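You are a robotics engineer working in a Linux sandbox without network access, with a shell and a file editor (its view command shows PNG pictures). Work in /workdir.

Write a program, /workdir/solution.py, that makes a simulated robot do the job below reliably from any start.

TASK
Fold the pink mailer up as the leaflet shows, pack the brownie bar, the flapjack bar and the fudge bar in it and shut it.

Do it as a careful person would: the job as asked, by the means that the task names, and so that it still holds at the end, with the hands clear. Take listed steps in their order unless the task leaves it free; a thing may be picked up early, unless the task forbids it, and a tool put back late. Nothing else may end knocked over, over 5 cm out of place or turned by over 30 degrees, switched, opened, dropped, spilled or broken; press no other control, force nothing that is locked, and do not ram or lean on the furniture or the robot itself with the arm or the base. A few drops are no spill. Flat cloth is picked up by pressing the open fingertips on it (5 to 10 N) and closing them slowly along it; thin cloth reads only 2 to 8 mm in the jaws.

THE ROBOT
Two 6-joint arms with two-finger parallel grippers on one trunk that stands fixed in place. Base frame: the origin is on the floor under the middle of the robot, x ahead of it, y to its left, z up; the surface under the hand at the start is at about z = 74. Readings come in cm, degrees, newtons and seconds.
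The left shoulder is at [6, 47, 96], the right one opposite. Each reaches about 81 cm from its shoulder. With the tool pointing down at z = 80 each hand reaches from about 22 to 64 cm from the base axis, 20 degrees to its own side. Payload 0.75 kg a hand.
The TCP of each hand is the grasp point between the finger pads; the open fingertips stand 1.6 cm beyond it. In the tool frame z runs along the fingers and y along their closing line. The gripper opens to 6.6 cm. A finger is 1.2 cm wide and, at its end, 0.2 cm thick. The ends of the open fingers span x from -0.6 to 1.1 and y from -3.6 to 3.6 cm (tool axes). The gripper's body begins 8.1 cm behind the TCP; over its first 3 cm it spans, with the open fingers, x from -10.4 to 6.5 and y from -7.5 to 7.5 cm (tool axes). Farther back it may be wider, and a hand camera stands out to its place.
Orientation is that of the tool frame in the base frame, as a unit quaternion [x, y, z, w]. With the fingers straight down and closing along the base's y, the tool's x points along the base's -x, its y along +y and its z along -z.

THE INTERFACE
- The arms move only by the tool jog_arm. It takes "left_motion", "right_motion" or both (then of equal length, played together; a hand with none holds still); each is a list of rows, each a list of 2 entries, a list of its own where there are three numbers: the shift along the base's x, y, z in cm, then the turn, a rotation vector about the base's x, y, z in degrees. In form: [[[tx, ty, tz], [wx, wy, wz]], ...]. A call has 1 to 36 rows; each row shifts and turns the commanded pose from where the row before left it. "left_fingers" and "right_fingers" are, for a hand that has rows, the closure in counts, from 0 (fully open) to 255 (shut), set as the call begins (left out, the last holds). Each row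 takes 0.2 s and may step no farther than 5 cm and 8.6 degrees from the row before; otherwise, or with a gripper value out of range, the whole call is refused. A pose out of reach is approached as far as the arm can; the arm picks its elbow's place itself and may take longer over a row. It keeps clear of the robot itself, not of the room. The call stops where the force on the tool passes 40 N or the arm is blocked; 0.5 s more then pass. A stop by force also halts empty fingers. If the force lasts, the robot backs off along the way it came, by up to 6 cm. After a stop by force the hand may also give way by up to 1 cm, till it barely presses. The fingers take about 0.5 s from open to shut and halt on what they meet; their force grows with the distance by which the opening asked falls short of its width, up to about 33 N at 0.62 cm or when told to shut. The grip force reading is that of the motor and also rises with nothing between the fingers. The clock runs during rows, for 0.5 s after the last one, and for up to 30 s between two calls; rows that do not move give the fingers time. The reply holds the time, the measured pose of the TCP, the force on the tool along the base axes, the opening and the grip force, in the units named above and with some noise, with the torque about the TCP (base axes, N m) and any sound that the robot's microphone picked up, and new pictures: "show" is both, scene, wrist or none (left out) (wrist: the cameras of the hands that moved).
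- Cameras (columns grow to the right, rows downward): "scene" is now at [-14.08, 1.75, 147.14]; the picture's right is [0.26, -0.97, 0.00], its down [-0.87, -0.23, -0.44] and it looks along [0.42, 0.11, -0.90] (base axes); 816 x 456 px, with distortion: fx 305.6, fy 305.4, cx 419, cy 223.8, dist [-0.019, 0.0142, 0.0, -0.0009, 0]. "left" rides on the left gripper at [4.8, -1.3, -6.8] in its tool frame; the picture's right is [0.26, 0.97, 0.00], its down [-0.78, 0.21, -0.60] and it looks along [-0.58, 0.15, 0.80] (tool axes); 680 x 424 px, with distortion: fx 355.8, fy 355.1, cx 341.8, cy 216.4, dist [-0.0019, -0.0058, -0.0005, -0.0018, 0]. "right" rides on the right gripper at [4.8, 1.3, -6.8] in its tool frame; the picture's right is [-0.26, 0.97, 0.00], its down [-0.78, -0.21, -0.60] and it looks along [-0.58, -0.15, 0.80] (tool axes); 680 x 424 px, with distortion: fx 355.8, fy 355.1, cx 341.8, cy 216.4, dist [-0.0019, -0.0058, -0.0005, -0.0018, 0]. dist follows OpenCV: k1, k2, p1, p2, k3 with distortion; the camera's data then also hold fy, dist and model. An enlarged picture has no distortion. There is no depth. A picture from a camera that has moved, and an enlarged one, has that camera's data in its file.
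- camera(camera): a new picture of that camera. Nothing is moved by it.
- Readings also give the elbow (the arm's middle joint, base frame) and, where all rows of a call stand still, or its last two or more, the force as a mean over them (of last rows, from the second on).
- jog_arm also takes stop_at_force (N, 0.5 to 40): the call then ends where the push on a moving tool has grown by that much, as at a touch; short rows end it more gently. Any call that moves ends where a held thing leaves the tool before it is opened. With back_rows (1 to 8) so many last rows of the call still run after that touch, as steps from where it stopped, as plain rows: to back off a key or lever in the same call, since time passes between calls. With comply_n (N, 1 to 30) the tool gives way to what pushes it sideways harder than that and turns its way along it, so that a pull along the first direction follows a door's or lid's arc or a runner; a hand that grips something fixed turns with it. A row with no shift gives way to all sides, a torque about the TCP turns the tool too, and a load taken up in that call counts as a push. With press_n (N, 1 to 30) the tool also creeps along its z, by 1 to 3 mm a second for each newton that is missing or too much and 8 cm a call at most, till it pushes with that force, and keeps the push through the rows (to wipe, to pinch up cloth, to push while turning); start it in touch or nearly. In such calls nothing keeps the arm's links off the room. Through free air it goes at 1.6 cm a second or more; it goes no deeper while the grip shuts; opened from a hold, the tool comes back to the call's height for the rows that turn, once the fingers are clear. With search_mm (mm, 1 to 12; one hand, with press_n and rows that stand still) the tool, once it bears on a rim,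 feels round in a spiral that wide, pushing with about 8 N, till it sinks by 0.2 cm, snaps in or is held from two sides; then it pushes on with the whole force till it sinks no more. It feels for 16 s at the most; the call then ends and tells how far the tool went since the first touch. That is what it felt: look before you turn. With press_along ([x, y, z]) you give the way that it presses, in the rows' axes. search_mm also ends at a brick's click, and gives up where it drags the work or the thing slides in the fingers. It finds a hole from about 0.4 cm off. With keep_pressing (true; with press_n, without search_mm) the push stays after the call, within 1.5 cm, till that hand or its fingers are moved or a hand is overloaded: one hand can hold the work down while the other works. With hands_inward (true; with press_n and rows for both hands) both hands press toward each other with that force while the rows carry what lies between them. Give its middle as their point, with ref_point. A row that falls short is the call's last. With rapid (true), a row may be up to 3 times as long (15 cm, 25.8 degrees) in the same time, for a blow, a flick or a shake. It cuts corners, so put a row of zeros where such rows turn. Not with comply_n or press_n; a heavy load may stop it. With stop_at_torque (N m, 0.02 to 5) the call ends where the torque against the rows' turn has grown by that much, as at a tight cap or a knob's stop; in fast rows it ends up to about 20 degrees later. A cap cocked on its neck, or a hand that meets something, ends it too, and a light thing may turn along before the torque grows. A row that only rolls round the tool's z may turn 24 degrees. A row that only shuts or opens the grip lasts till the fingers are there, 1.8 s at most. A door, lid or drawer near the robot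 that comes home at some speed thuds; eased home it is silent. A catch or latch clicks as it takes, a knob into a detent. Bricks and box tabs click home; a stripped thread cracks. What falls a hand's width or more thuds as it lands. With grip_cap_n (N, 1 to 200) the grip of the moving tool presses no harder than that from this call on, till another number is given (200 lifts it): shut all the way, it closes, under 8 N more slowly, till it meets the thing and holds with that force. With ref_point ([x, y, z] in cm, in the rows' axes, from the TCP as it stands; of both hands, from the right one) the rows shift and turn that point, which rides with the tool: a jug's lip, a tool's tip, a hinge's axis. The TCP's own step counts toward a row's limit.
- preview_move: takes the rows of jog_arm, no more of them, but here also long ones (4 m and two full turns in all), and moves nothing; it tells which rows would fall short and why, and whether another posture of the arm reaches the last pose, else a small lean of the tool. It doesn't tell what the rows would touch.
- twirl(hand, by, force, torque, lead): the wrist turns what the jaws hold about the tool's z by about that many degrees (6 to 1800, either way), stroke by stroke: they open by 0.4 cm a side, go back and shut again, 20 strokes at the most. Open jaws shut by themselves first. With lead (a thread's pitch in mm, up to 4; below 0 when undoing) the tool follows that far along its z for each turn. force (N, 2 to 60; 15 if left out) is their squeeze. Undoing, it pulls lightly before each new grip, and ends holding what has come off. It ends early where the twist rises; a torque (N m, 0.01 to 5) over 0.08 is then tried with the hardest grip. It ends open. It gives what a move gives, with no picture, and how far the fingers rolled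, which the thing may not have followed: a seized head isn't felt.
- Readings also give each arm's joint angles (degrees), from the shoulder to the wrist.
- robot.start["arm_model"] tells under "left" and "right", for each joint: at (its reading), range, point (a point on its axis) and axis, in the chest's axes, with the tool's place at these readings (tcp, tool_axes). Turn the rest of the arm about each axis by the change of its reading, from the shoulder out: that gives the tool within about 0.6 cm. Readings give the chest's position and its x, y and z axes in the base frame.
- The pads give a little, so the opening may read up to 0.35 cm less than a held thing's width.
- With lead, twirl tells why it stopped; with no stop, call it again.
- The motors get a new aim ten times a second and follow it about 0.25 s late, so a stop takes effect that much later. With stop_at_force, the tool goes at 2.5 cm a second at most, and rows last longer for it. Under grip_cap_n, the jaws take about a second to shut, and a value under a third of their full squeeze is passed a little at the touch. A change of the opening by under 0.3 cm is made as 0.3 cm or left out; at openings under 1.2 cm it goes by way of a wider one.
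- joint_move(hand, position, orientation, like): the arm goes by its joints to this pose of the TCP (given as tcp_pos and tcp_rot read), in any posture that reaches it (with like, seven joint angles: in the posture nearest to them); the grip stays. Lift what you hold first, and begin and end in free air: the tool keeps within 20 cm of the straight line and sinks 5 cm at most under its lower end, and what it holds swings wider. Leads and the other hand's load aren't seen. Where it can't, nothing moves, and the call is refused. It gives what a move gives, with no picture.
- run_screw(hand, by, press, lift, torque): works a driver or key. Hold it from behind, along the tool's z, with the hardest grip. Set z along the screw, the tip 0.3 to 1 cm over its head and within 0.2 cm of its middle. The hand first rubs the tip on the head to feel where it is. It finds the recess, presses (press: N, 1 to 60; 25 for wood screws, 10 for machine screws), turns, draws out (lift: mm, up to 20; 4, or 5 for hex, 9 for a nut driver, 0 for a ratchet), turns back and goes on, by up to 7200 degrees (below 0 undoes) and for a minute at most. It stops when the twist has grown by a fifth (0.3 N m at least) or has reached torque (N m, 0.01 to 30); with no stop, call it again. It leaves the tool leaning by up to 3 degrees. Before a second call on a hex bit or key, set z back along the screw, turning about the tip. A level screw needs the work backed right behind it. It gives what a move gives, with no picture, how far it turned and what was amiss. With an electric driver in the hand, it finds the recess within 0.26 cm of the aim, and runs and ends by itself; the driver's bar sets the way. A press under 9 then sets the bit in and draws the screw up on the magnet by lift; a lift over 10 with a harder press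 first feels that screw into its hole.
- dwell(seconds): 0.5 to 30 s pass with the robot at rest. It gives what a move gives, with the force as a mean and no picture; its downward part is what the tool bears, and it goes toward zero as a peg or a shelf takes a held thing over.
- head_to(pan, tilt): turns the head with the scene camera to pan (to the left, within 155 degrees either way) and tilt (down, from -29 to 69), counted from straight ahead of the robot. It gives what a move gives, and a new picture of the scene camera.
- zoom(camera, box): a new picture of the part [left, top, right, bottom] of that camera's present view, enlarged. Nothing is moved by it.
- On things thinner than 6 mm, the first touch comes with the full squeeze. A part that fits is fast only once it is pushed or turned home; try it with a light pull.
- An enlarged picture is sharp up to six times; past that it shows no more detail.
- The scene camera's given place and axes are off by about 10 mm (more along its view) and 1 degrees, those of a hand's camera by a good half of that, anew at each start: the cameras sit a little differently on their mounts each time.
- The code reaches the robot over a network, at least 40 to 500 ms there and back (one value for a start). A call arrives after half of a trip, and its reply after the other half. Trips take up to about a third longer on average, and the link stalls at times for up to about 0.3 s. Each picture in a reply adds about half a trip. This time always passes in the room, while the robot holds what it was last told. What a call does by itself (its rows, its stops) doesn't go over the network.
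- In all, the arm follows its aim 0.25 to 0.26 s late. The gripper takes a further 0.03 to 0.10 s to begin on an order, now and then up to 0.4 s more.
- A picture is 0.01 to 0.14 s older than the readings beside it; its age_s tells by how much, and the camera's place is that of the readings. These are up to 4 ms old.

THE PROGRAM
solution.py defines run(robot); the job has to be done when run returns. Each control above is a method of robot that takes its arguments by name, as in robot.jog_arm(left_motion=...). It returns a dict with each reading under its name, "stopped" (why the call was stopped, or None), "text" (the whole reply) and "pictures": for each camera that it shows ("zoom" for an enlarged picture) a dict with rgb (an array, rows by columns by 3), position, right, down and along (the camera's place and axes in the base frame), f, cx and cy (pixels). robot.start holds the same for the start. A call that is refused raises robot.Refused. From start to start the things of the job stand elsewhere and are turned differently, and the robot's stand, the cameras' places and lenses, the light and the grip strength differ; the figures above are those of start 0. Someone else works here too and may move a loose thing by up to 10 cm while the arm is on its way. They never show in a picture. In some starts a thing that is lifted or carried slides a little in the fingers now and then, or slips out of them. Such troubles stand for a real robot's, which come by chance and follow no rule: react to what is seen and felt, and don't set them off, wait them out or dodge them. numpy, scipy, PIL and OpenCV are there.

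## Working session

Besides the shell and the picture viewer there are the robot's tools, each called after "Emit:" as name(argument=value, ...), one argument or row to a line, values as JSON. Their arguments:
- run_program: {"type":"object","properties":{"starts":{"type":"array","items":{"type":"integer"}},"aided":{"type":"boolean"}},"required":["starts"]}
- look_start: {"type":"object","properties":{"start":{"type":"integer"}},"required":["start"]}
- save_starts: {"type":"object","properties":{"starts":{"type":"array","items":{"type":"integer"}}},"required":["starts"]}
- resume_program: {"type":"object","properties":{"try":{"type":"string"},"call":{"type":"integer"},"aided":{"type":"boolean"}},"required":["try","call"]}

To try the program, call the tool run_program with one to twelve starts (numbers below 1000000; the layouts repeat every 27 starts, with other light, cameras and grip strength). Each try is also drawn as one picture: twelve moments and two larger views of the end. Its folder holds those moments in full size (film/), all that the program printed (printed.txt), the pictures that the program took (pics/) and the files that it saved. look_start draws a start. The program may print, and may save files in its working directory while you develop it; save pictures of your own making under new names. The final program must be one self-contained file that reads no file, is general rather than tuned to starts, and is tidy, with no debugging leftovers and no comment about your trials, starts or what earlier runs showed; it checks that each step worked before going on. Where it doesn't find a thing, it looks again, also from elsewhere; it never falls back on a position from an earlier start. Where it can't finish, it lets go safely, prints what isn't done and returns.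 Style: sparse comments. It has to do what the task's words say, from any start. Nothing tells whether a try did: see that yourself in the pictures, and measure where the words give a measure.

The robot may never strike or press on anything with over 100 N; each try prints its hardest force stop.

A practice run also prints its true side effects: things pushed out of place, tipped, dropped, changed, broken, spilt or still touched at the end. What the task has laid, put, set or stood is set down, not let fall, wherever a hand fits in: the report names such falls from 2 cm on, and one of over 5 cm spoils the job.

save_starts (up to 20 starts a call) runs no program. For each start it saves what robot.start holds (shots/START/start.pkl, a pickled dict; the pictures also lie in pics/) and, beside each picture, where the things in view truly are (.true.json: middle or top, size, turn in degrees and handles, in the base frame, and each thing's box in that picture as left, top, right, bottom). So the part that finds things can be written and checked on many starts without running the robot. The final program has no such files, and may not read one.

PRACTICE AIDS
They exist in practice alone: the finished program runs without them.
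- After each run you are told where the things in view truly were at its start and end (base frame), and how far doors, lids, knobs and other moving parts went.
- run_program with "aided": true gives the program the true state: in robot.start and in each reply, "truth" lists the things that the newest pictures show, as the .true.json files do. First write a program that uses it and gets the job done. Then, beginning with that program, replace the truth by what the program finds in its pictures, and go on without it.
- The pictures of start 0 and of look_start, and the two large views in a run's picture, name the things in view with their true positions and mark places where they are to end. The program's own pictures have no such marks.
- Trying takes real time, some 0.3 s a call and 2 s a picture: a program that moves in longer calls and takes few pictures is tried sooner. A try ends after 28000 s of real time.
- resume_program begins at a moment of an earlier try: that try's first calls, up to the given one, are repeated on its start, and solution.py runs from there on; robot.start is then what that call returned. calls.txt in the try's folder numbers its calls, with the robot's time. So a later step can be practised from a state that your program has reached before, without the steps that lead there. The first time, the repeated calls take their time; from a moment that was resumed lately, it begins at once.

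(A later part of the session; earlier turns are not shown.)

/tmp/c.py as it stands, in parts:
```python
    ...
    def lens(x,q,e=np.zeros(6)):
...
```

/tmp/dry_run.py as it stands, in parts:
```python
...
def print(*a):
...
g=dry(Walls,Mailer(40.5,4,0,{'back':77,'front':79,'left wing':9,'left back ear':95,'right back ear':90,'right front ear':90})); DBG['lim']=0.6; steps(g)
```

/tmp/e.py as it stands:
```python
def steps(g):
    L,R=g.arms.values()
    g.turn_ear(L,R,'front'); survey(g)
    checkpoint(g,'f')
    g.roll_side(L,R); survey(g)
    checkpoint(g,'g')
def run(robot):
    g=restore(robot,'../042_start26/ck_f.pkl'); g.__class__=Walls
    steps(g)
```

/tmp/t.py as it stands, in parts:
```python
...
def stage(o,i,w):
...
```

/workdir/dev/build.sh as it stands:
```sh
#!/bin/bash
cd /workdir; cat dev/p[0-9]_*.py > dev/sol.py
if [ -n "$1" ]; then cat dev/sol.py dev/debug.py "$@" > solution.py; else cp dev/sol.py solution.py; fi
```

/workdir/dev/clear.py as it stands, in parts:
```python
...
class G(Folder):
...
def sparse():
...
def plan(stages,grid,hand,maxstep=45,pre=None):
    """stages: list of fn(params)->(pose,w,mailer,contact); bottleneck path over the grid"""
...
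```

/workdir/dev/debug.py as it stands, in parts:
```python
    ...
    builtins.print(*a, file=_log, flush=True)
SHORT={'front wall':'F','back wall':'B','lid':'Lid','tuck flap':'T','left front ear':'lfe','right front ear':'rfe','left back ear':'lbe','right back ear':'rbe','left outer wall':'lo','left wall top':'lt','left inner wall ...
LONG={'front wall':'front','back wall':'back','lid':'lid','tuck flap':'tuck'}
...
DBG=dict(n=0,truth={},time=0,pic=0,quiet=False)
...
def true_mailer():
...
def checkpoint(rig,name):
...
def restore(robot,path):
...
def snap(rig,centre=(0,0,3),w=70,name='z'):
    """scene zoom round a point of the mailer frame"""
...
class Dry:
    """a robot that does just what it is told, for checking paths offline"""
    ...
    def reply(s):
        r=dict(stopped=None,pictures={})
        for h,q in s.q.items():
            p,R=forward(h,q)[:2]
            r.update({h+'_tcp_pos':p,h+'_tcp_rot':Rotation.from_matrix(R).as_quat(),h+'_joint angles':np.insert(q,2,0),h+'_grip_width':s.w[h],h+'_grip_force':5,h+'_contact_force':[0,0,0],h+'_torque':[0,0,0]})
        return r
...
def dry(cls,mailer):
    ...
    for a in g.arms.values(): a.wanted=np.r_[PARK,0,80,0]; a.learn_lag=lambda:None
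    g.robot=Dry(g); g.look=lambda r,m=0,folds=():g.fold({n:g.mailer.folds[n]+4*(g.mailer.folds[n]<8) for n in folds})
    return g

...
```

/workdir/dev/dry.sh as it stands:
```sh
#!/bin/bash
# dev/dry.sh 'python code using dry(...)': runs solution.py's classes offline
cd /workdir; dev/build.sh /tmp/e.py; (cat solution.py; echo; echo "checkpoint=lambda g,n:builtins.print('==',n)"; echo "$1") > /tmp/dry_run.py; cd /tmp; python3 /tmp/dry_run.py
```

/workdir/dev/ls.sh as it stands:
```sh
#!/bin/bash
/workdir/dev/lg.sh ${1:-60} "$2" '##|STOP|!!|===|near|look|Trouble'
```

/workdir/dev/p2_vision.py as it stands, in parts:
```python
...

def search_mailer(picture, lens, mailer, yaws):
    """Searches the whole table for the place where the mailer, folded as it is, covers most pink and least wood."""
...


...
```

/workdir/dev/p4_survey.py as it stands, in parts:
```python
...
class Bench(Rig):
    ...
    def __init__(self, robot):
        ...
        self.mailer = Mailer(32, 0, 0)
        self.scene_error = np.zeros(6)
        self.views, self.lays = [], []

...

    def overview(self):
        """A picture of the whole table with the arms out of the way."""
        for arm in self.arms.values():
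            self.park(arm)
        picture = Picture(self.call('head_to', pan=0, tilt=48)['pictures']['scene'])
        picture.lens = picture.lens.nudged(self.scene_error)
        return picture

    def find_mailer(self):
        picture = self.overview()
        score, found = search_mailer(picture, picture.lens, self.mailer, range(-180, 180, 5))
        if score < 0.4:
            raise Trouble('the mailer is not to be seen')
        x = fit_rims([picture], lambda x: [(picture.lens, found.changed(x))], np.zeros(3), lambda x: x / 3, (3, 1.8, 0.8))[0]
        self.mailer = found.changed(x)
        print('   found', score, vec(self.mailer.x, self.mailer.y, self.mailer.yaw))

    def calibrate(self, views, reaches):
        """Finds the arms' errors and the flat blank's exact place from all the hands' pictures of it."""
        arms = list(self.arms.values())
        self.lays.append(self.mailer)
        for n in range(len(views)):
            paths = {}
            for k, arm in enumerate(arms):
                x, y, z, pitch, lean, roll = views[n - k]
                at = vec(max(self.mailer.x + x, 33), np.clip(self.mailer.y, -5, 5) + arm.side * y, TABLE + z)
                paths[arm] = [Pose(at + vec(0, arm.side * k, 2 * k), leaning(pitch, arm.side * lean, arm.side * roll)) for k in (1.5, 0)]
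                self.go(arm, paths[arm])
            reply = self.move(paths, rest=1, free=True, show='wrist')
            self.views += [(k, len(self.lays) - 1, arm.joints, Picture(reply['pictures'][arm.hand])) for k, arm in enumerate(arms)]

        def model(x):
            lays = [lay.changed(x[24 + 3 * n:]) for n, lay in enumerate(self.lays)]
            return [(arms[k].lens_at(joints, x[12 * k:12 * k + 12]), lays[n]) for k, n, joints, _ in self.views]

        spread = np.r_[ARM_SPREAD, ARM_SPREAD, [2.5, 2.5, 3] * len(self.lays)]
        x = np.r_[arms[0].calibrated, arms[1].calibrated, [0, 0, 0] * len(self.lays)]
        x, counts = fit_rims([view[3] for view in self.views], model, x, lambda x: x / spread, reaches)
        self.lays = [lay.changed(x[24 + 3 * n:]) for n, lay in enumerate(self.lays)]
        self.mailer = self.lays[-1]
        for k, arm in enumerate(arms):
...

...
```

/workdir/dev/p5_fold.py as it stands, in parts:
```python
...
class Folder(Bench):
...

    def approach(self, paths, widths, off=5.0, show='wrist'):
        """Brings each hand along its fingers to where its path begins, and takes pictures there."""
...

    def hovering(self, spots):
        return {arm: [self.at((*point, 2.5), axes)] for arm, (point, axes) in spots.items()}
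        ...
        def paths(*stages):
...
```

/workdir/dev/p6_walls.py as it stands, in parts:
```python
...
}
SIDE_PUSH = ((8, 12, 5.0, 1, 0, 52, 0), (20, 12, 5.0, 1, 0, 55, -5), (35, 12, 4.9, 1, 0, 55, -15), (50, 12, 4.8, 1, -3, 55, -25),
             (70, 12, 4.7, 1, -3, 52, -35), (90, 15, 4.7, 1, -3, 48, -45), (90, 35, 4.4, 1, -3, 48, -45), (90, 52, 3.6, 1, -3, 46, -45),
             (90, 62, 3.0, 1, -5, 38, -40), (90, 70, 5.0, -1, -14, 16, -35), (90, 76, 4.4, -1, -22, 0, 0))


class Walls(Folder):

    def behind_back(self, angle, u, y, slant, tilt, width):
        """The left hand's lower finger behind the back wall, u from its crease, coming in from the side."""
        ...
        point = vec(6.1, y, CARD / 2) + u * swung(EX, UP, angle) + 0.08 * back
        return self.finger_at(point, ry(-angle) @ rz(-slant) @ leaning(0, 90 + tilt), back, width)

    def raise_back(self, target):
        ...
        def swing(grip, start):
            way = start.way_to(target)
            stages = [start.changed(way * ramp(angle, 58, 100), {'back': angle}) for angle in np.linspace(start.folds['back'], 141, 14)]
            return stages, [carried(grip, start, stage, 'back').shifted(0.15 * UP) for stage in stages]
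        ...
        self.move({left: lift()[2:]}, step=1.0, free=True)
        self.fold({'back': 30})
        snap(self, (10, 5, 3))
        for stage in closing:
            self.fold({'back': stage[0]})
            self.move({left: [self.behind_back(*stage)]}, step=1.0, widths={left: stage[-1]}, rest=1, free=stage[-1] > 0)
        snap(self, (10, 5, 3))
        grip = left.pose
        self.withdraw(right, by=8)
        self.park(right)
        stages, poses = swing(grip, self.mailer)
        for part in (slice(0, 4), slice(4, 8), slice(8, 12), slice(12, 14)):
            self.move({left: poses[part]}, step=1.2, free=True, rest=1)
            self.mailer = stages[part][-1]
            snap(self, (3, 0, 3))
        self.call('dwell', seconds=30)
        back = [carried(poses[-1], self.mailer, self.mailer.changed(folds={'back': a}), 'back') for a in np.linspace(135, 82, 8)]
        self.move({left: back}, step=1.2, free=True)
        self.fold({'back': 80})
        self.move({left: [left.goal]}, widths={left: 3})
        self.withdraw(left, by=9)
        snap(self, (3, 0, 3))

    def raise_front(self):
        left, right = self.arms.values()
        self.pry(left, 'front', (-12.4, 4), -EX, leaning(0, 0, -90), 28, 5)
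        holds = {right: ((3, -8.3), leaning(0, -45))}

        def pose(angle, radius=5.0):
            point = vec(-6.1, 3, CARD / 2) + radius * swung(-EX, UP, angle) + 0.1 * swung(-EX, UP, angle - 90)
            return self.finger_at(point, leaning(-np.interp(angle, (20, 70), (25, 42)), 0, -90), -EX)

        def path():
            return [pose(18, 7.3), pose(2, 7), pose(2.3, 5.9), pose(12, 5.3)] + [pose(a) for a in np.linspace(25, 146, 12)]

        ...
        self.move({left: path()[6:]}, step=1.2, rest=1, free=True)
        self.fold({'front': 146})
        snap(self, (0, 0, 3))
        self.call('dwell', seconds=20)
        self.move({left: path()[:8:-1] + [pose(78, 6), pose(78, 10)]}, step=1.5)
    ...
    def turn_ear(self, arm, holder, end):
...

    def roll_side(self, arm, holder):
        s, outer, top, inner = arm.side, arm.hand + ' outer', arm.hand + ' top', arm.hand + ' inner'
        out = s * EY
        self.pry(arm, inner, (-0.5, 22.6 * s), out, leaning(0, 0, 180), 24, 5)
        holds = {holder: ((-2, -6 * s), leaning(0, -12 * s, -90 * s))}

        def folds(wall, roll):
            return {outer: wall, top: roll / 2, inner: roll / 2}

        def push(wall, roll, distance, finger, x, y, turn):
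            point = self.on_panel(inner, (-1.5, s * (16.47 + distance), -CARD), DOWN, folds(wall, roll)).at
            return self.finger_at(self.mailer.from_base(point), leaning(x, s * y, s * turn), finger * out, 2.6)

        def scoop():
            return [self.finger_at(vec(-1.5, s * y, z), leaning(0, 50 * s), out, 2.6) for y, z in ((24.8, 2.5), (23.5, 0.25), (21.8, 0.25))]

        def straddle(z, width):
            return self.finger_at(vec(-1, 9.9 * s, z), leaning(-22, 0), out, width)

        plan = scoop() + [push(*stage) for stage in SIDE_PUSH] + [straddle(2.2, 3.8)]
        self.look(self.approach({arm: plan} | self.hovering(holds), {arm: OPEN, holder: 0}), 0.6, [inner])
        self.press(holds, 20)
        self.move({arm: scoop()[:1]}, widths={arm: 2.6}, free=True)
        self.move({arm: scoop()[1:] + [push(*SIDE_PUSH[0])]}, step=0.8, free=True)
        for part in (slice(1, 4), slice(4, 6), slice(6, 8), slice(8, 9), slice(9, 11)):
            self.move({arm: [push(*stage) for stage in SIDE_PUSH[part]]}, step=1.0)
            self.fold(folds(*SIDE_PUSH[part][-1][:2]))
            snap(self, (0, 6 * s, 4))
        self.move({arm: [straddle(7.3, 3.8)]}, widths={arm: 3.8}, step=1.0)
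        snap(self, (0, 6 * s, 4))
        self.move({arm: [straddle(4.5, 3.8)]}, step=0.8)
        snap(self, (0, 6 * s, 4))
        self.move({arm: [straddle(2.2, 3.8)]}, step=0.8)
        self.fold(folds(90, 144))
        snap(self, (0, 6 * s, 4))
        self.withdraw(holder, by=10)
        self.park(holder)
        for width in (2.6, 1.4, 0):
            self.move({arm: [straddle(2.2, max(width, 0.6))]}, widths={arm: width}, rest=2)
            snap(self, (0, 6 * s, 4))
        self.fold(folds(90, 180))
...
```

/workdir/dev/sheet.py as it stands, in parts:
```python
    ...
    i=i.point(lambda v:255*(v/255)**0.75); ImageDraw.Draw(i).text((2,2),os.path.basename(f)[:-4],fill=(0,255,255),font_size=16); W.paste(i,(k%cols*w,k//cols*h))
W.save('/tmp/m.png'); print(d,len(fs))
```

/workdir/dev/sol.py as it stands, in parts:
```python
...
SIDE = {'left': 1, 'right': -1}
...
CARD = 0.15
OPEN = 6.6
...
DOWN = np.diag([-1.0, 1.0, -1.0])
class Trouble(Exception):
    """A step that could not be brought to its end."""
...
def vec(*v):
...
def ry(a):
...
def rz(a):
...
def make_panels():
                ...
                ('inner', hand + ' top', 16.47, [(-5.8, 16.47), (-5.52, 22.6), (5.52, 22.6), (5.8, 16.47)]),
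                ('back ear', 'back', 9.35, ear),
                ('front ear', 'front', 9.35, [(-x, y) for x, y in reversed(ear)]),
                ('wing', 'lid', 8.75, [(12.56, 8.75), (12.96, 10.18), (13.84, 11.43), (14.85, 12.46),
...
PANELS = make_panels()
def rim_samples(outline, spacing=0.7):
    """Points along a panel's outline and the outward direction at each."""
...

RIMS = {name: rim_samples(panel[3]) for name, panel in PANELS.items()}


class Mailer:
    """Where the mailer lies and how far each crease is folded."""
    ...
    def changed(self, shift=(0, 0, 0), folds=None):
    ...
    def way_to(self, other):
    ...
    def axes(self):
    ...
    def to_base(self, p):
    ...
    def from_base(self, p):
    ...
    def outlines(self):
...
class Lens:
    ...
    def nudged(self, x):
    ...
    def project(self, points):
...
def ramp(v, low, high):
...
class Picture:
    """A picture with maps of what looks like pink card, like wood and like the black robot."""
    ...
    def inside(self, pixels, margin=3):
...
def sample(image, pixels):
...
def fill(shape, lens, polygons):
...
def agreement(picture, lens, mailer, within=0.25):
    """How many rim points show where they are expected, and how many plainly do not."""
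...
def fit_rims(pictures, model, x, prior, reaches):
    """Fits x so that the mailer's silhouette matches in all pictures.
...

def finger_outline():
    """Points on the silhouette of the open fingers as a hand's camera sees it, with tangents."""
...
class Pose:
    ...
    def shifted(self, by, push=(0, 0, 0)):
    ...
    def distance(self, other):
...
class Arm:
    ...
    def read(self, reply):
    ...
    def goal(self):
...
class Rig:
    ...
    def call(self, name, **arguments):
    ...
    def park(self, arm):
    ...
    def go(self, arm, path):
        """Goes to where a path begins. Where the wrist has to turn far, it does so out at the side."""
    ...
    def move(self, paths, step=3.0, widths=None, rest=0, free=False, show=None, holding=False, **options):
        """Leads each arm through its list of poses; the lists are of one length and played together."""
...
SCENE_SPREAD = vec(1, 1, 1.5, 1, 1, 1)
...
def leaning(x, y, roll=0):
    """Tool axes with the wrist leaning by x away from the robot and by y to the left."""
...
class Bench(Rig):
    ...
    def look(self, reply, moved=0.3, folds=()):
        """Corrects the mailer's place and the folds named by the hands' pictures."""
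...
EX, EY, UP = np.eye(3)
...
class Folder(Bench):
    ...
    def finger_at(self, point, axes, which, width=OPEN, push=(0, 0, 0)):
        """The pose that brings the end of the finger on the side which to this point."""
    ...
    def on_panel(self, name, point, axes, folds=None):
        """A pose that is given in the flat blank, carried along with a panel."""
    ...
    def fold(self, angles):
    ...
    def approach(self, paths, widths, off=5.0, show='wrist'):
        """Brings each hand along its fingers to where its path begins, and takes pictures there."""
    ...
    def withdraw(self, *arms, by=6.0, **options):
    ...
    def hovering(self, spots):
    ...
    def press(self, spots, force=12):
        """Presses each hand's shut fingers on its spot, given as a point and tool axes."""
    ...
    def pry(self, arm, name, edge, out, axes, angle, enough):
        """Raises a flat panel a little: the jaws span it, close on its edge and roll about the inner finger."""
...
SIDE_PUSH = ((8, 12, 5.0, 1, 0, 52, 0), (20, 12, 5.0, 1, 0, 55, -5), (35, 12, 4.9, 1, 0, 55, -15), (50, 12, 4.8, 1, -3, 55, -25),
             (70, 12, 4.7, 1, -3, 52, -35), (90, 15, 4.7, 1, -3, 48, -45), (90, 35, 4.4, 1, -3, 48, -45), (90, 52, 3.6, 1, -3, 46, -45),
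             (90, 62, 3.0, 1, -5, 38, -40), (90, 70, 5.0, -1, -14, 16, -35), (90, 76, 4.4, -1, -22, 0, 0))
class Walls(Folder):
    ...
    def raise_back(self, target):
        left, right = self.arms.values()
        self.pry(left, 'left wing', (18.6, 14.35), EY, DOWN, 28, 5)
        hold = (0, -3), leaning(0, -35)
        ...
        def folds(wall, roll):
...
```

```bash
cd /workdir
python3 - <<'E'
p='dev/p1_geom.py'; s=open(p).read()
s=s.replace("""RIMS = {name: rim_samples(panel[3]) for name, panel in PANELS.items()}
""","""def bounds(outline):
    \"\"\"The lines that bound a panel, as rows of an outward normal and a distance.\"\"\"
    corners = cv2.convexHull(np.float32(outline))[:, 0].astype(float)
    sides = np.roll(corners, -1, 0) - corners
    normals = sides[:, ::-1] * vec(1, -1) / np.linalg.norm(sides, axis=1, keepdims=True)
    return np.c_[normals, (normals * corners).sum(1)]


def within(name, points):
    return (points[:, :2] @ BOUNDS[name][:, :2].T < BOUNDS[name][:, 2]).all(1)


def cut_rim(name):
    \"\"\"The part of a panel's rim that is no crease.\"\"\"
    points, outward = RIMS[name]
    cut = ~np.any([within(other, points + 0.05 * outward) for other in PANELS if other != name], axis=0)
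    return points[cut], np.cross(outward[cut], vec(0, 0, 1))


RIMS = {name: rim_samples(panel[3]) for name, panel in PANELS.items()}
BOUNDS = {name: bounds(panel[3]) for name, panel in PANELS.items()}
CUTS = {name: cut_rim(name) for name in PANELS}
""")
s=s.rstrip('\n')+'''

    def cuts(self, eye):
        """Points on the cut edges that the eye can see, and the edges' directions."""
        frames = self.frames()
        points = np.concatenate([CUTS[name][0] @ R.T + t for name, (R, t) in frames.items()])
        along = np.concatenate([CUTS[name][1] @ R.T for name, (R, t) in frames.items()])
        seen = np.ones(len(points), bool)
        for name, (R, t) in frames.items():
            e, p = (eye - t) @ R, (points - t) @ R
            behind = np.flatnonzero(p[:, 2] * np.sign(e[2]) < -0.1)
            seen[behind] &= ~within(name, e + (p[behind] - e) * e[2] / (e[2] - p[behind, 2:]))
        return points[seen], along[seen]
'''
open(p,'w').write(s)
p='dev/p2_vision.py'; s=open(p).read()
s=s.replace('''def finger_outline():''','''class Likeness:
    """Tells how well a mailer matches a picture: by the pink that it covers and by the lines along its cut edges."""

    def __init__(self, picture, blur):
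        self.picture, self.lens = picture, picture.lens
        self.evidence = picture.pink - picture.wood
        image = cv2.GaussianBlur(np.log(picture.rgb.astype(np.float32) + 20), (0, 0), 0.7)
        gx, gy = (cv2.Sobel(image, -1, *d) / 8 for d in ((1, 0), (0, 1)))
        xx, xy, yy = (cv2.GaussianBlur(g.mean(2), (0, 0), 1.0) for g in (gx * gx, gx * gy, gy * gy))
        contrast = np.hypot(xx - yy, 2 * xy) + 1e-9
        strength = ramp(np.sqrt(contrast), 0.012, 0.04) * (cv2.erode(picture.bright, np.ones((9, 9))) > 45) / contrast
        self.lines = [cv2.GaussianBlur(g * strength, (0, 0), blur) * np.hypot(1, blur / 1.7) for g in (xx - yy, 2 * xy)]

    def __call__(self, mailer):
        points, along = mailer.cuts(self.lens.position)
        pixels = self.lens.project(points)
        dx, dy = (self.lens.project(points + 0.7 * along) - pixels).T
        length = np.hypot(dx, dy) + 1e-9
        line = ((dy * dy - dx * dx) * sample(self.lines[0], pixels) - 2 * dx * dy * sample(self.lines[1], pixels)) / length ** 2
        covered = fill(self.evidence.shape, self.lens, mailer.outlines().values())
        return cv2.mean(self.evidence, covered)[0] * cv2.countNonZero(covered) + 4 * (
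            (line.clip(0, 1) - 0.25) * length * self.picture.inside(pixels)).sum()


def match_folds(picture, mailer, spans):
    """Searches the mailer's place close by, and each fold within its span of angles, for the best likeness."""
    def best(candidates):
        return max(candidates, key=likeness)

    for blur, reach, wide in ((4, 1.6, True), (2, 0.6, True), (0.8, 0.2, False)):
        likeness = Likeness(picture, blur)
        for way in np.diag([1, 1, 4]):
            mailer = best(mailer.changed(way * d) for d in np.linspace(-reach, reach, 9))
        for name, (low, high) in spans.items():
            angles = np.arange(low, high + 1, 1.5 * blur) if wide else np.clip(mailer.folds[name] + np.arange(-4, 4.1, 0.8), low, high)
            mailer = best(mailer.changed(folds={name: angle}) for angle in [mailer.folds[name], *angles])
    return mailer


def finger_outline():''')
open(p,'w').write(s)
E
dev/build.sh /tmp/e.py; cat > /tmp/t1.py <<'E'
from sol import *
import pickle,glob,time
np.set_printoptions(precision=2,suppress=True,linewidth=200)
files=sorted(glob.glob('/workdir/runs/*/sv_*.pkl'))
def load(f):
    pic,t,b=pickle.load(open(f,'rb')); return Picture(pic),Mailer(*t),Mailer(*b)
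p,t,b=load('/workdir/runs/042_start26/sv_196.pkl')
x,c=fit_rims([p],lambda x:[(p.lens.nudged(x),t)],np.zeros(6),lambda x:x/SCENE_SPREAD,(3,1.8,.8,.4,.2)); print(x,c)
ims=[]
for f in files:
    p,t,b=load(f); p.lens=p.lens.nudged(x)
    spans={'back':(40,110),'front':(0,120)}
    for h in SIDE: spans|={h+' back ear':(-45,120),h+' front ear':(-45,120)}
    t0=time.time(); m=match_folds(p,b.changed((0.6,0.3,0)),spans)
    print(f[14:],round(time.time()-t0,1),t.way_to(m),' '.join(f"{t.folds[k]:.0f}/{m.folds[k]:.0f}" for k in spans),agreement(p,p.lens,m))
    im=p.rgb.copy()
    for q in p.lens.project(m.cuts(p.lens.position)[0]): cv2.circle(im,tuple(np.round(q).astype(int)),1,(0,160,0),-1)
    ims.append(im)
L=Likeness(p,0.8)
cv2.imwrite('/tmp/m.png',np.vstack([np.hstack(ims[i:i+2]) for i in (0,len(ims)-4)])[...,::-1])
E
dev/py /tmp/t1.py
```

```text
[-0.15  0.29  1.23 -0.4   1.05  0.06] [217.  12.]
041_start26/sv_117.pkl 1.2 [0.15 0.   0.2 ] 80/80 1/0 1/1 1/2 0/-1 0/1 [188.   1.]
041_start26/sv_154.pkl 1.3 [0.12 0.02 0.23] 75/75 95/95 1/1 -34/-34 -1/-1 -34/-36 [214.   0.]
041_start26/sv_172.pkl 1.3 [ 0.12  0.08 -0.88] 89/79 95/94 172/93 -34/-37 -1/-2 -34/-33 [223.   2.]
041_start26/sv_189.pkl 1.2 [0.01 0.04 0.39] 78/77 89/92 93/93 -21/-20 -1/1 -34/-36 [221.   1.]
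041_start26/sv_208.pkl 1.3 [ 0.09  0.07 -0.63] 78/79 93/92 93/93 -21/-20 172/98 -34/-34 [235.   1.]
041_start26/sv_225.pkl 1.2 [ 0.03  0.06 -0.06] 77/78 86/86 93/95 -21/-21 95/97 -8/-20 [221.   9.]
041_start26/sv_284.pkl 1.2 [ 0.71  0.1  -2.22] 60/66 66/54 94/68 -18/72 94/95 -18/-7 [107.  73.]
042_start26/sv_138.pkl 1.2 [ 0.1   0.02 -0.3 ] 79/78 137/83 1/2 -0/2 -1/0 -0/1 [221.   0.]
042_start26/sv_154.pkl 1.2 [ 0.1  -0.06 -0.5 ] 79/78 137/60 1/95 -1/-1 -1/-1 -1/-1 [252.   3.]
042_start26/sv_168.pkl 1.2 [ 0.5   0.14 -0.73] 79/79 82/56 97/97 1/-2 -1/0 -1/0 [146.  47.]
042_start26/sv_196.pkl 1.2 [ 0.03 -0.04  0.15] 77/78 79/60 96/95 1/0 -1/91 -1/-1 [268.   0.]
042_start26/sv_256.pkl 1.2 [0.11 0.07 0.2 ] 77/77 78/120 96/99 1/-4 91/90 71/-3 [183.  37.]
044_start26/sv_212.pkl 1.2 [ 0.1   0.05 -0.5 ] 77/77 79/58 96/96 91/0 91/90 91/0 [254.   0.]
044_start26/sv_266.pkl 1.2 [ 6.09 -0.09  3.94] 82/110 81/66 88/44 89/73 90/-12 72/-1 [ 29. 207.]
```

```bash
cd /workdir; python3 - <<'E'
p='dev/p2_vision.py'; s=open(p).read()
s=s.replace("""        strength = ramp(np.sqrt(contrast), 0.012, 0.04) * (cv2.erode(picture.bright, np.ones((9, 9))) > 45) / contrast
""","""        white = cv2.dilate(ramp(cv2.morphologyEx(image[..., 1], cv2.MORPH_TOPHAT, np.ones((7, 7))), 0.06, 0.16), np.ones((3, 3)))
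        strength = ramp(np.sqrt(contrast), 0.012, 0.04) * (cv2.erode(picture.bright, np.ones((9, 9))) > 45) * (0.6 + 2 * white) / contrast
""").replace("(line.clip(0, 1) - 0.25)","(line.clip(0) - 0.25)")
open(p,'w').write(s)
E
dev/build.sh /tmp/e.py; dev/py /tmp/t1.py
```

```text
[-0.15  0.29  1.23 -0.4   1.05  0.06] [217.  12.]
041_start26/sv_117.pkl 1.3 [0.15 0.   0.2 ] 80/80 1/0 1/3 1/1 0/1 0/1 [188.   1.]
041_start26/sv_154.pkl 1.3 [0.12 0.02 0.23] 75/75 95/97 1/1 -34/-34 -1/1 -34/-37 [213.   0.]
041_start26/sv_172.pkl 1.3 [ 0.07 -0.02 -0.48] 89/78 95/96 172/93 -34/-33 -1/-1 -34/-37 [223.   2.]
041_start26/sv_189.pkl 1.3 [0.01 0.04 0.39] 78/76 89/91 93/94 -21/-21 -1/0 -34/-35 [222.   1.]
041_start26/sv_208.pkl 1.3 [ 0.04  0.07 -0.43] 78/78 93/95 93/94 -21/-21 172/97 -34/-36 [235.   0.]
041_start26/sv_225.pkl 1.3 [-0.12  0.01 -0.26] 77/77 86/89 93/93 -21/-21 95/97 -8/-19 [210.  22.]
041_start26/sv_284.pkl 1.3 [ 0.21 -0.   -1.02] 60/59 66/79 94/69 -18/-20 94/95 -18/-18 [192.  35.]
042_start26/sv_138.pkl 1.3 [ 0.1   0.02 -0.3 ] 79/78 137/84 1/3 -0/-1 -1/0 -0/-1 [221.   0.]
042_start26/sv_154.pkl 1.3 [ 0.1  -0.01 -0.5 ] 79/78 137/84 1/96 -1/-1 -1/-1 -1/-1 [226.   1.]
042_start26/sv_168.pkl 1.3 [ 0.5   0.09 -0.73] 79/78 82/80 97/96 1/-5 -1/1 -1/0 [114. 111.]
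042_start26/sv_196.pkl 1.3 [ 0.03  0.06 -0.05] 77/78 79/80 96/97 1/1 -1/91 -1/90 [232.   1.]
042_start26/sv_256.pkl 1.3 [ 0.26  0.07 -0.  ] 77/78 78/79 96/98 1/-1 91/91 71/74 [175.  50.]
044_start26/sv_212.pkl 1.3 [ 0.1  0.  -0.3] 77/77 79/80 96/96 91/92 91/91 91/91 [227.   0.]
044_start26/sv_266.pkl 1.4 [ 5.79 -0.29  4.54] 82/110 81/72 88/47 89/71 90/-18 72/8 [ 30. 200.]
```

View /tmp/m.png

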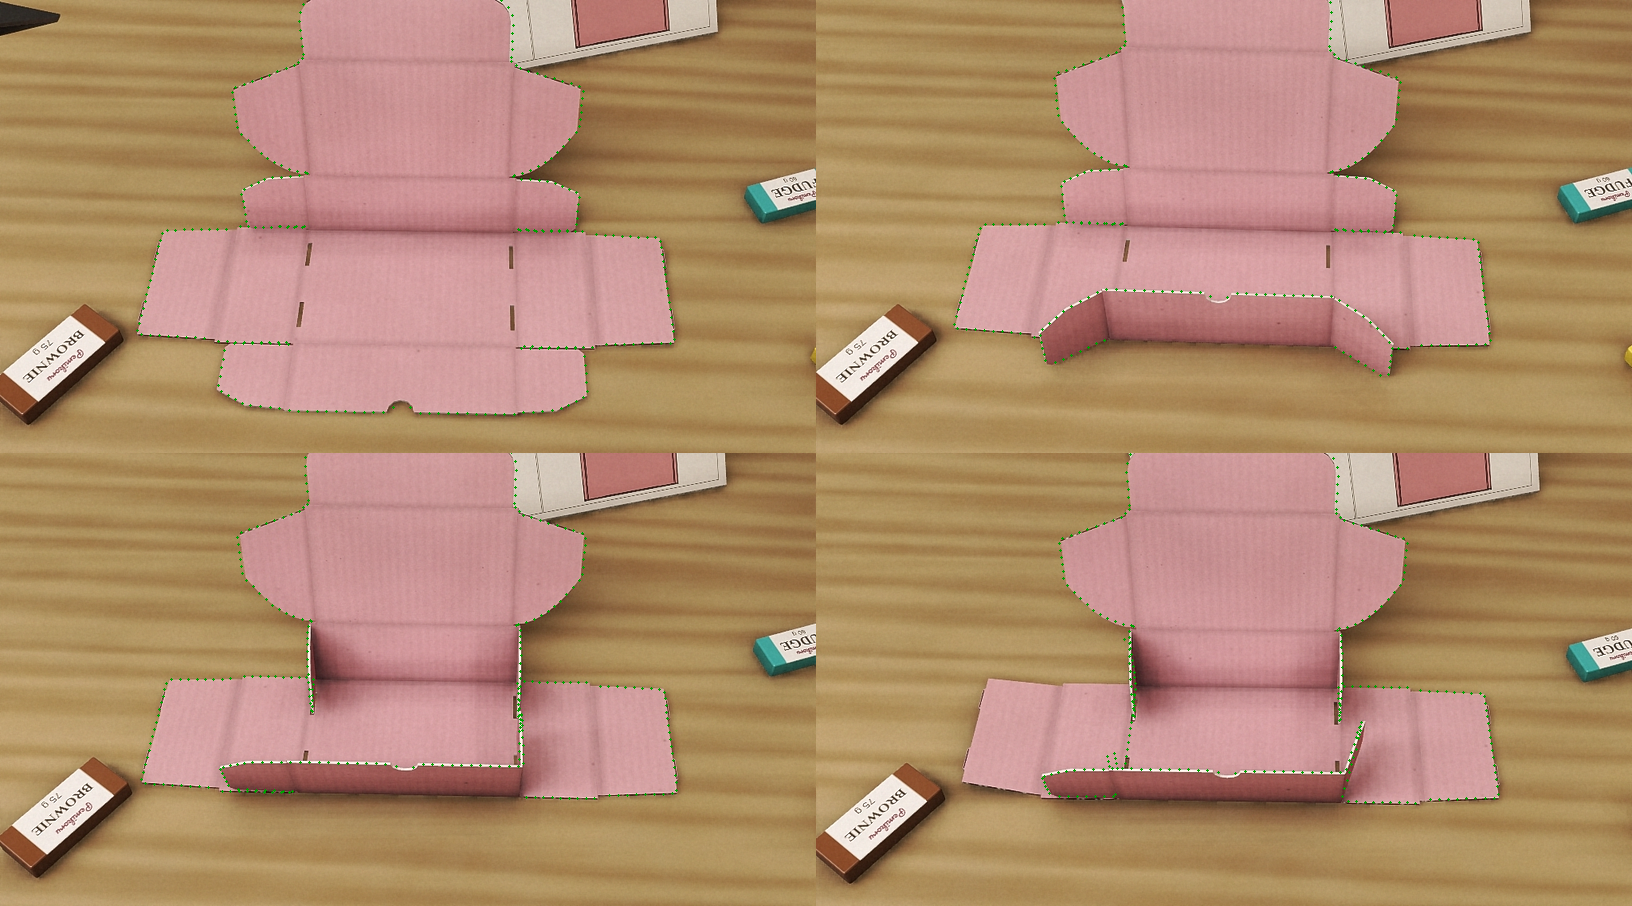

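```bash
cd /workdir; python3 - <<'E'
p='dev/p4_survey.py'; s=open(p).read()
s=s.replace("(3, 1.8, 0.8))[0]\n        self.mailer = found.changed(x)\n","(3, 1.8, 0.8))[0]\n        self.mailer = found.changed(x)\n")
old=s[s.index("    def overview(self):"):s.index("    def calibrate(")]
new='''    def overview(self):
        """A picture of the whole table with the arms out of the way."""
        for arm in self.arms.values():
            self.park(arm)
        picture = Picture(self.call('head_to', pan=0, tilt=48)['pictures']['scene'])
        self.scene = picture.lens
        picture.lens = picture.lens.nudged(self.scene_error)
        return picture

    def close_view(self, points, margin=14):
        """An enlarged picture of these points, with the arms out of the way."""
        for arm in self.arms.values():
            self.park(arm)
        pixels, size = self.scene.nudged(self.scene_error).project(points), vec(816, 456)
        half = size * np.clip(((np.ptp(pixels, axis=0) / 2 + margin) / size).max(), 0.1, 0.5)
        middle = np.clip((pixels.min(0) + pixels.max(0)) / 2, half, size - half)
        picture = Picture(self.call('zoom', camera='scene', box=np.r_[middle - half, middle + half].round().tolist())['pictures']['zoom'])
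        picture.lens = picture.lens.nudged(self.scene_error)
        return picture

    def mailer_view(self):
        return self.close_view(np.concatenate(list(self.mailer.outlines().values())))

    def find_mailer(self):
        picture = self.overview()
        score, found = search_mailer(picture, picture.lens, self.mailer, range(-180, 180, 5))
        if score < 0.4:
            raise Trouble('the mailer is not to be seen')
        self.mailer = place_mailer(picture, found, (3, 1.8, 0.8))[0]

    def align_scene(self):
        """Brings the scene camera into line with the hands, by the flat blank that both have seen."""
        self.scene_error = np.zeros(6)
        picture = self.mailer_view()
        self.scene_error, counts = fit_rims([picture], lambda x: [(picture.lens.nudged(x), self.mailer)], self.scene_error,
                                            lambda x: x / SCENE_SPREAD, (4, 2.5, 1.4, 0.7, 0.35, 0.2))
        print('   scene', self.scene_error, counts)

    def survey(self, spans=(), guesses=()):
        """Finds the mailer's place, and its folds within the spans given, from the head's camera."""
        for attempt in range(3):
            if attempt == 2:
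                self.find_mailer()
            picture = self.mailer_view()
            mailer = place_mailer(picture, self.mailer, (3, 1.5, 0.7))[0]
            likeness = Likeness(picture, 4)
            mailer = max([mailer] + [mailer.changed(folds=guess) for guess in guesses], key=likeness)
            self.mailer, (good, bad) = place_mailer(picture, match_folds(picture, mailer, dict(spans)), (0.5, 0.25))
            report(self, picture, spans, good, bad)
            if good > 50 and bad < 0.25 * good:
                return picture
        raise Trouble('the mailer does not look as it should')

'''
s=s.replace(old,new).replace("self.scene_error = np.zeros(6)\n        self.views","self.scene, self.scene_error = None, np.zeros(6)\n        self.views")
open(p,'w').write(s)
p='dev/p2_vision.py'; s=open(p).read()
s=s.replace('''def search_mailer(''','''def place_mailer(picture, mailer, reaches):
    x, counts = fit_rims([picture], lambda x: [(picture.lens, mailer.changed(x))], np.zeros(3), lambda x: x / 3, reaches)
    return mailer.changed(x), counts


def search_mailer(''')
open(p,'w').write(s)

p='dev/p6_walls.py'; s=open(p).read()
s=s.replace("def behind_back(self, angle, u, y, slant, tilt, width):","def behind_back(self, angle, u, y, slant, tilt, width, lag=0):")
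s=s.replace("ry(-angle) @ rz(-slant)","ry(lag - angle) @ rz(-slant)")
s=s.replace("np.linspace(start.folds['back'], 141, 14)]","np.linspace(start.folds['back'], 124, 12)]")
old=s[s.index("        self.fold({'back': 30})"):s.index("    def raise_front")]
new='''        for stage in closing:
            self.fold({'back': stage[0]})
            self.move({left: [self.behind_back(*stage)]}, step=1.0, widths={left: stage[-1]}, rest=1, free=stage[-1] > 0)
        grip = left.pose
        self.withdraw(right, by=8)
        self.park(right)
        stages, poses = swing(grip, self.mailer)
        self.move({left: poses}, step=1.2, free=True, rest=1)
        self.mailer = stages[-1]
        self.overbend_back(124)

    def overbend_back(self, start):
        left = self.arms['left']

        def pose(angle):
            return self.behind_back(angle, 5.3, 8.8, 36, 0, 2.4, max(angle - 124, 0) * 1.1)

        self.move({left: [pose(start)]}, widths={left: 2.4}, step=0.6)
        self.fold({'back': 149})
        self.move({left: [pose(a) for a in np.linspace(start, 149, 6)]}, step=0.6, free=True, rest=1)
        snap(self, (3, 0, 3))
        self.call('dwell', seconds=30)
        self.fold({'back': 124})
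        self.move({left: [pose(a) for a in np.linspace(145, 124, 4)]}, step=0.6)
        self.fold({'back': 88})
        self.move({left: [pose(a) for a in np.linspace(118, 80, 7)]}, step=0.6, free=True)
        self.withdraw(left, by=9)

'''
s=s.replace(old,new)
s=s.replace("def raise_front(self):","def raise_front(self, most=152):").replace("np.linspace(25, 146, 12)","np.linspace(25, most, 12)").replace("{'front': 146}","{'front': most}").replace("seconds=20","seconds=25")
open(p,'w').write(s)

p='dev/debug.py'; s=open(p).read()
s+='''
def report(g,picture,spans,good,bad):
    m=g.mailer; t=true_mailer() if 'pink mailer' in DBG['truth'] else m; sh={v:SHORT[k] for k,v in LONG.items()}
    print('   survey',vec(m.x,m.y,m.yaw),'off',t.way_to(m),(int(good),int(bad)),' '.join(f"{sh[k]}:{m.folds[k]:.0f}" for k in spans))
    pickle.dump((picture.rgb,vars(picture.lens),(t.x,t.y,t.yaw,t.folds),(m.x,m.y,m.yaw,m.folds)),open(f"sw_{DBG['n']:03d}.pkl",'wb'))
'''
s=s.replace("g.robot=Dry(g);","g.robot=Dry(g); g.survey=lambda *a,**k:[g.park(x) for x in g.arms.values()];")
open(p,'w').write(s)
s=open('dev/ls.sh').read().replace("look|","look|survey|scene|sound|heard|"); open('dev/ls.sh','w').write(s)
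open('/tmp/e.py','w').write('''
def steps(g):
    L,R=g.arms.values()
    sp={'back':(40,110),'front':(0,120)}
    for h in SIDE: sp|={h+' back ear':(-45,120),h+' front ear':(-45,120)}
    g.raise_back(Mailer(40.5,2,0)); g.survey(sp)
    checkpoint(g,'c')
    g.raise_front(); g.survey(sp)
    checkpoint(g,'d')
    for a,b in ((L,R),(R,L)):
        for end in ('back','front'):
            g.turn_ear(a,b,end); g.survey(sp)
    checkpoint(g,'f')
    if isinstance(g.robot,Dry): g.fold({'back':91,'front':90}); g.roll_side(L,R); g.survey(); g.roll_side(R,L)
def run(robot):
    g=restore(robot,'../035_start26/ck_b.pkl'); g.__class__=Walls
    g.overview(); g.align_scene()
    steps(g)
''')
E
dev/dry.sh "g=dry(Walls,Mailer(27,3.3,5,{})); DBG['lim']=0.6; steps(g)"
```

```text
   near l rows raise_back B38 rail/l.wing=0.5
   near l rows raise_back B45 rail/l.wing=0.0 d405/l.wing=0.3
   near l rows raise_back B50 rail/l.wing=0.3 d405/l.wing=0.4
   near l rows raise_back B54 rail/l.wing=0.0
   near l rows overbend_back<raise_back B124 rail/l.wing=0.3
   near l rows overbend_back<raise_back B149 rail/l.wing=0.1
   near l rows overbend_back<raise_back B124 rail/l.wing=0.1 d405/l.wing=0.2
   near l rows overbend_back<raise_back B88 rail/l.wing=0.1 d405/l.wing=0.5
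== c
   near r jump go<approach<raise_front B88 fing/r.wing=0.4 rail/r.wing=1.0
   near r rows approach<raise_front B88 body/r.wing=0.3
   near r rows press<raise_front B88 body/r.wing=0.3
   near l rows raise_front B88 rail/plate=0.5
   near r rows withdraw<raise_front B88 body/r.wing=0.3
   near r jump park<<lambda> B88 rail/r.wing=0.9 fing/r.wing=0.9
== d
== f
   near l rows pry<roll_side B91 cam/l.wing=0.3
   near l rows pry<roll_side B91 cam/l.wing=0.3
   near r jump go<approach<roll_side B91 rail/tuck=0.3 rail/lid=0.3 rail/r.wing=0.3 fing/lid=0.5 fing/r.wing=0.5 fing/tuck=0.7
   near r rows approach<roll_side B91 rail/tuck=0.3 rail/lid=0.3 rail/r.wing=0.3
   near r rows press<roll_side B91 rail/lid=0.4 rail/r.wing=0.4
   near l rows roll_side B91 d405/tuck=0.2
   near l rows roll_side B91 d405/tuck=0.0
   near r rows withdraw<roll_side B91 rail/tuck=0.3 rail/lid=0.3 rail/r.wing=0.3
   near r jump park<roll_side B91 rail/tuck=0.3 rail/lid=0.6
   near l rows roll_side B91 d405/l.wing=0.6
   near l rows roll_side B91 d405/l.wing=0.5
   near l rows roll_side B91 d405/l.wing=0.5
   near l rows withdraw<roll_side B91 d405/l.wing=0.5
   near r rows pry<roll_side B91 cam/r.wing=0.2
   near r rows pry<roll_side B91 cam/r.wing=0.1
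   near l jump go<approach<roll_side B91 rail/l.wing=0.0 rail/tuck=0.3 rail/lid=0.3
   near l rows approach<roll_side B91 rail/l.wing=0.0 rail/tuck=0.3 rail/lid=0.3
   near l rows press<roll_side B91 rail/l.wing=0.0 rail/lid=0.4
   near r rows roll_side B91 d405/tuck=0.2
   near r rows roll_side B91 d405/tuck=0.0
   near l rows withdraw<roll_side B91 rail/l.wing=0.0 rail/tuck=0.3 rail/lid=0.3
   near l jump park<roll_side B91 rail/tuck=0.3 rail/lid=0.6
```

```bash
cd /workdir; cat > /tmp/t2.py <<'E'
from clear import *
import clear
sparse()
base=Mailer(40,0,0,{'back':91,'front':90,'left wing':9,**{f'{h} {e} ear':92 for h in SIDE for e in('back','front')}})
def push(wall,roll,d,finger,X=-2):
    m=base.changed(folds={'left outer':wall,'left top':roll*.33,'left inner':roll*.67}); g=G(m)
    pt=g.on_panel('left inner',(X,16.47+d,-CARD),DOWN).at
    return lambda p:(g.finger_at(m.from_base(pt),leaning(*p),finger*EY,2.6),2.6,m,pt)
def scoop():
    m=base.changed(folds={'left inner':10}); g=G(m); pt=vec(-2,21.8,.25)
    return lambda p:(g.finger_at(pt,leaning(*p),EY,2.6),2.6,m,m.to_base(pt))
def strad(z):
    m=base.changed(folds={'left outer':90,'left top':26,'left inner':59}); g=G(m); pt=vec(-1,10.2,z)
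    def f(p):
        ok=abs(p[1])<1 and p[2]%180==0
        return (g.finger_at(pt+(0 if ok else 90),leaning(*p),EY,4),4,m,m.to_base(pt-vec(0,4,0)))
    return f
import sys
turns={'a':(-75,-60,-45,-30,-15,0,15,30),'b':(120,135,150,165,180,195,210,225)}[sys.argv[1]]
grid=[(x,y,t) for x in(-25,-18,-12,-6,0) for y in(0,16,30,40,48,55) for t in turns]
st=[scoop()]+[push(*s[:4]) for s in SIDE_PUSH[1:]]+[strad(7.6)]
plan(st,grid,'left',50)
E
(dev/py /tmp/t2.py a > /tmp/a.txt 2>&1 &) ; dev/py /tmp/t2.py b; sleep 5; cat /tmp/a.txt
```

```text
236 358 330 297 314 310 301 244 238 121 82 7 best 0.22278016631793157
(-6, 16, 210) [  25.   23. -137.] 0.22
(-6, 0, 195) [  -6.   44. -118.] 1.41
(-6, 0, 210) [  -5.   50. -102.] 0.67
(0, 16, 225) [  17.   47. -108.] 0.58
(-12, 16, 180) [   3.   37. -133.] 0.51
(-12, 16, 180) [   1.   40. -127.] 1.78
(-12, 16, 180) [  -0.   40. -126.] 2
(-12, 16, 180) [  -0.   39. -125.] 0.24
(-12, 30, 225) [  28.   23. -108.] 0.74
(-12, 0, 180) [ -12.   58. -118.] 1.67
(-18, 0, 165) [ -19.   52. -126.] 1.45
(-12, 0, 180) [ -12.   54. -120.] 1.04
224 317 298 294 301 281 275 221 217 118 85 6 best 0.47729653081780193
(-18, 48, -30) [ 129.   42. -124.] 0.81
(-12, 40, -45) [  98.   28. -103.] 0.9
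(-6, 55, 0) [ 95.  46. -58.] 0.83
(-6, 55, 0) [ 94.  44. -51.] 1.76
(0, 55, 0) [ 84.  46. -38.] 2
(0, 48, 0) [ 71.  39. -19.] 2
(-6, 40, 0) [57. 29. -2.] 1.72
(-12, 40, 30) [66. 20. 20.] 0.48
(-12, 30, 30) [28. 23. 57.] 0.48
(-18, 16, -45) [-10.  33.  18.] 1.1
(-25, 0, -30) [-29.  49.  47.] 1.88
(-25, 0, 0) [-30.  46.  78.] 0.95
```

```bash
cd /workdir; python3 - <<'E'
p='dev/p6_walls.py'; s=open(p).read()
old=s[s.index("SIDE_PUSH = "):s.index("class Walls")]
new='''SIDE_PUSH = ((8, 12, 5.0, 1, 0, 52, 0), (20, 12, 5.0, 1, 0, 55, -5), (35, 12, 4.9, 1, 0, 55, -15), (50, 12, 4.8, 1, -3, 55, -25),
             (70, 12, 4.7, 1, -3, 52, -35), (90, 15, 4.7, 1, -4, 48, -45), (90, 35, 4.4, 1, -6, 48, -50), (90, 52, 3.6, 1, -9, 46, -52),
             (90, 62, 3.0, 1, -12, 34, -50), (90, 70, 4.8, -1, -20, 16, -40), (90, 76, 4.2, -1, -24, 0, 0))


'''
s=s.replace(old,new)
old=s[s.index("    def roll_side"):]
new='''    def roll_side(self, arm, holder):
        s, outer, top, inner = arm.side, arm.hand + ' outer', arm.hand + ' top', arm.hand + ' inner'
        out = s * EY
        self.pry(arm, inner, (-1.5, 22.6 * s), out, leaning(0, 0, 180), 24, 5)
        holds = {holder: ((-1.2, -4.8 * s), leaning(-8, -10 * s, -90 * s))}

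        def folds(wall, roll):
            return {outer: wall, top: roll / 2, inner: roll / 2}

        def push(wall, roll, distance, finger, x, y, turn):
            point = self.on_panel(inner, (-1.5, s * (16.47 + distance), -CARD), DOWN, folds(wall, roll)).at
            return self.finger_at(self.mailer.from_base(point), leaning(x, s * y, s * turn), finger * out, 2.6)

        def scoop():
            return [self.finger_at(vec(-1.5, s * y, z), leaning(0, 50 * s), out, 2.6) for y, z in ((24.8, 2.5), (23.5, 0.25), (21.8, 0.25))]

        def straddle(z, width, y=10.25, push=0):
            return self.finger_at(vec(-0.8, y * s, z), leaning(-24, 0), out, width, -push * UP)

        plan = scoop() + [push(*stage) for stage in SIDE_PUSH] + [straddle(2.2, 4)]
        self.look(self.approach({arm: plan} | self.hovering(holds), {arm: OPEN, holder: 0}), 0.6, [inner])
        self.press(holds, 20)
        self.move({arm: scoop()[:1]}, widths={arm: 2.6}, free=True)
        self.move({arm: scoop()[1:] + [push(*SIDE_PUSH[0])]}, step=0.8, free=True)
        for part in (slice(1, 6), slice(6, 11)):
            self.move({arm: [push(*stage) for stage in SIDE_PUSH[part]]}, step=1.0)
            self.fold(folds(*SIDE_PUSH[part][-1][:2]))
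        self.move({arm: [straddle(7.5, 4)]}, widths={arm: 4}, step=1.0)
        self.move({arm: [straddle(5.3, 4)]}, step=0.8)
        self.fold(folds(90, 110))
        snap(self, (0, 6 * s, 4))
        self.withdraw(holder, by=10)
        self.park(holder)
        self.move({arm: [straddle(3, 4)]}, step=0.8)
        self.fold(folds(90, 144))
        snap(self, (0, 6 * s, 4))
        for width, y in ((2.6, 10.05), (1.4, 9.85), (0.6, 9.75)):
            self.move({arm: [straddle(3, width, y)]}, widths={arm: width * (width > 1)}, rest=2, grip_cap_n=15)
            snap(self, (0, 6 * s, 4))
        self.fold(folds(90, 180))
        for z, force in ((2.6, 4), (2.2, 8), (1.8, 12), (1.5, 16)):
            reply = self.move({arm: [straddle(z, 0.6, 9.75, force)]}, step=0.2)
            print(reply['text'][-200:] if 'lick' in reply['text'] else '')
            snap(self, (0, 6 * s, 4))
        self.move({arm: [straddle(2.2, 0.6, 9.75)]}, widths={arm: 1.6}, grip_cap_n=200)
        snap(self, (0, 6 * s, 4))
        self.move({arm: [straddle(3, OPEN, 11)]}, widths={arm: OPEN})
        snap(self, (0, 6 * s, 4))
        self.withdraw(arm, by=9)
'''
s=s.replace(old,new)
s=s.replace("holds = {right: ((3, -8.3), leaning(0, -45))}","holds = {right: ((2.6, -8.3), leaning(-5, -45))}")
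open(p,'w').write(s)
E
dev/dry.sh "
Dry.reply=(lambda f:lambda s:f(s)|{'text':''})(Dry.reply)
g=dry(Walls,Mailer(27,3.3,5,{})); DBG['lim']=0.6; steps(g)" | grep -v '^$' | sed -n '9,$p'
```

```text
== c
   near l rows raise_front B88 rail/plate=0.5
   near r jump park<<lambda> B88 fing/r.wing=1.0
== d
== f
   near l rows pry<roll_side B91 cam/l.wing=0.4
   near l rows pry<roll_side B91 cam/l.wing=0.3
   near r jump go<approach<roll_side B91 fing/r.wing=0.2 rail/tuck=0.6 fing/lid=0.7 fing/front=0.9 rail/lid=0.9 fing/tuck=0.9
   near l rows roll_side B91 rail/other=0.0
   near r rows withdraw<roll_side B91 cam/other=0.0
   near l jump go<approach<roll_side B91 fing/l.wing=0.3 rail/tuck=0.4 fing/lid=0.7 fing/tuck=0.8 fing/front=0.9
   near r rows roll_side B91 rail/other=0.0
   near l rows withdraw<roll_side B91 cam/other=0.0
```

```bash
cd /workdir; python3 - <<'E'
p='dev/p5_fold.py'; s=open(p).read()
old=s[s.index("    def approach("):s.index("    def hovering")]
new='''    def backed_off(self, pose, by):
        """Poses that lead back along the fingers, and then a little toward the robot where the lid stands near."""
        back = pose.shifted(-by * pose.axes[:, 2])
        x, y, z = self.mailer.from_base(back.at)
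        return [back, back.shifted(self.mailer.axes @ vec(-3, 0, 1) * (self.mailer.folds['back'] > 60 and x > -4 and z > 7))]

    def approach(self, paths, widths, off=5.0, show='wrist'):
        """Brings each hand along its fingers to where its path begins, and takes pictures there."""
        leads = {arm: self.backed_off(path[0], off)[::-1] + path[:1] for arm, path in paths.items()}
        for arm, path in paths.items():
            self.go(arm, leads[arm] + path[1:])
        return self.move({arm: lead[1:] for arm, lead in leads.items()}, widths=widths, rest=1, free=True, show=show, grip_cap_n=200)

    def withdraw(self, *arms, by=6.0, **options):
        return self.move({arm: [arm.goal.shifted(np.zeros(3)), *self.backed_off(arm.goal, by)] for arm in arms}, **options)

'''
s=s.replace(old,new); open(p,'w').write(s)
p='dev/p6_walls.py'; s=open(p).read()
s=s.replace("(-1.2, -4.8 * s)","(-1.2, -5.0 * s)").replace("{arm: OPEN, holder: 0}), 0.6, [inner])","{arm: OPEN, holder: 0}, 6), 0.6, [inner])")
open(p,'w').write(s)
p='dev/debug.py'; s=open(p).read()
s=s.replace("r=dict(stopped=None,pictures={})","r=dict(stopped=None,pictures={},text='')"); open(p,'w').write(s)
s=open('/tmp/e.py').read()
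s=s.replace("    if isinstance(g.robot,Dry): g.fold({'back':91,'front':90}); g.roll_side(L,R); g.survey(); g.roll_side(R,L)\n",
"""    if isinstance(g.robot,Dry): g.fold({'back':91,'front':90})
    g.roll_side(L,R); g.survey(sp)
    checkpoint(g,'g')
""")
open('/tmp/e.py','w').write(s)
E
dev/dry.sh "g=dry(Walls,Mailer(27,3.3,5,{})); DBG['lim']=0.6; steps(g); L,R=g.arms.values(); g.roll_side(R,L)" | grep -v '^$' | sed -n '9,$p'; dev/build.sh /tmp/e.py
```

```text
== c
   near l rows raise_front B88 rail/plate=0.5
   near r jump park<<lambda> B88 fing/r.wing=1.0
== d
== f
   near l rows pry<roll_side B91 cam/l.wing=0.4
   near l rows pry<roll_side B91 cam/l.wing=0.3
   near l rows roll_side B91 rail/other=0.2
   near r rows withdraw<roll_side B91 cam/other=0.2
== g
   near r rows roll_side B91 rail/other=0.2
   near l rows withdraw<roll_side B91 cam/other=0.2
```

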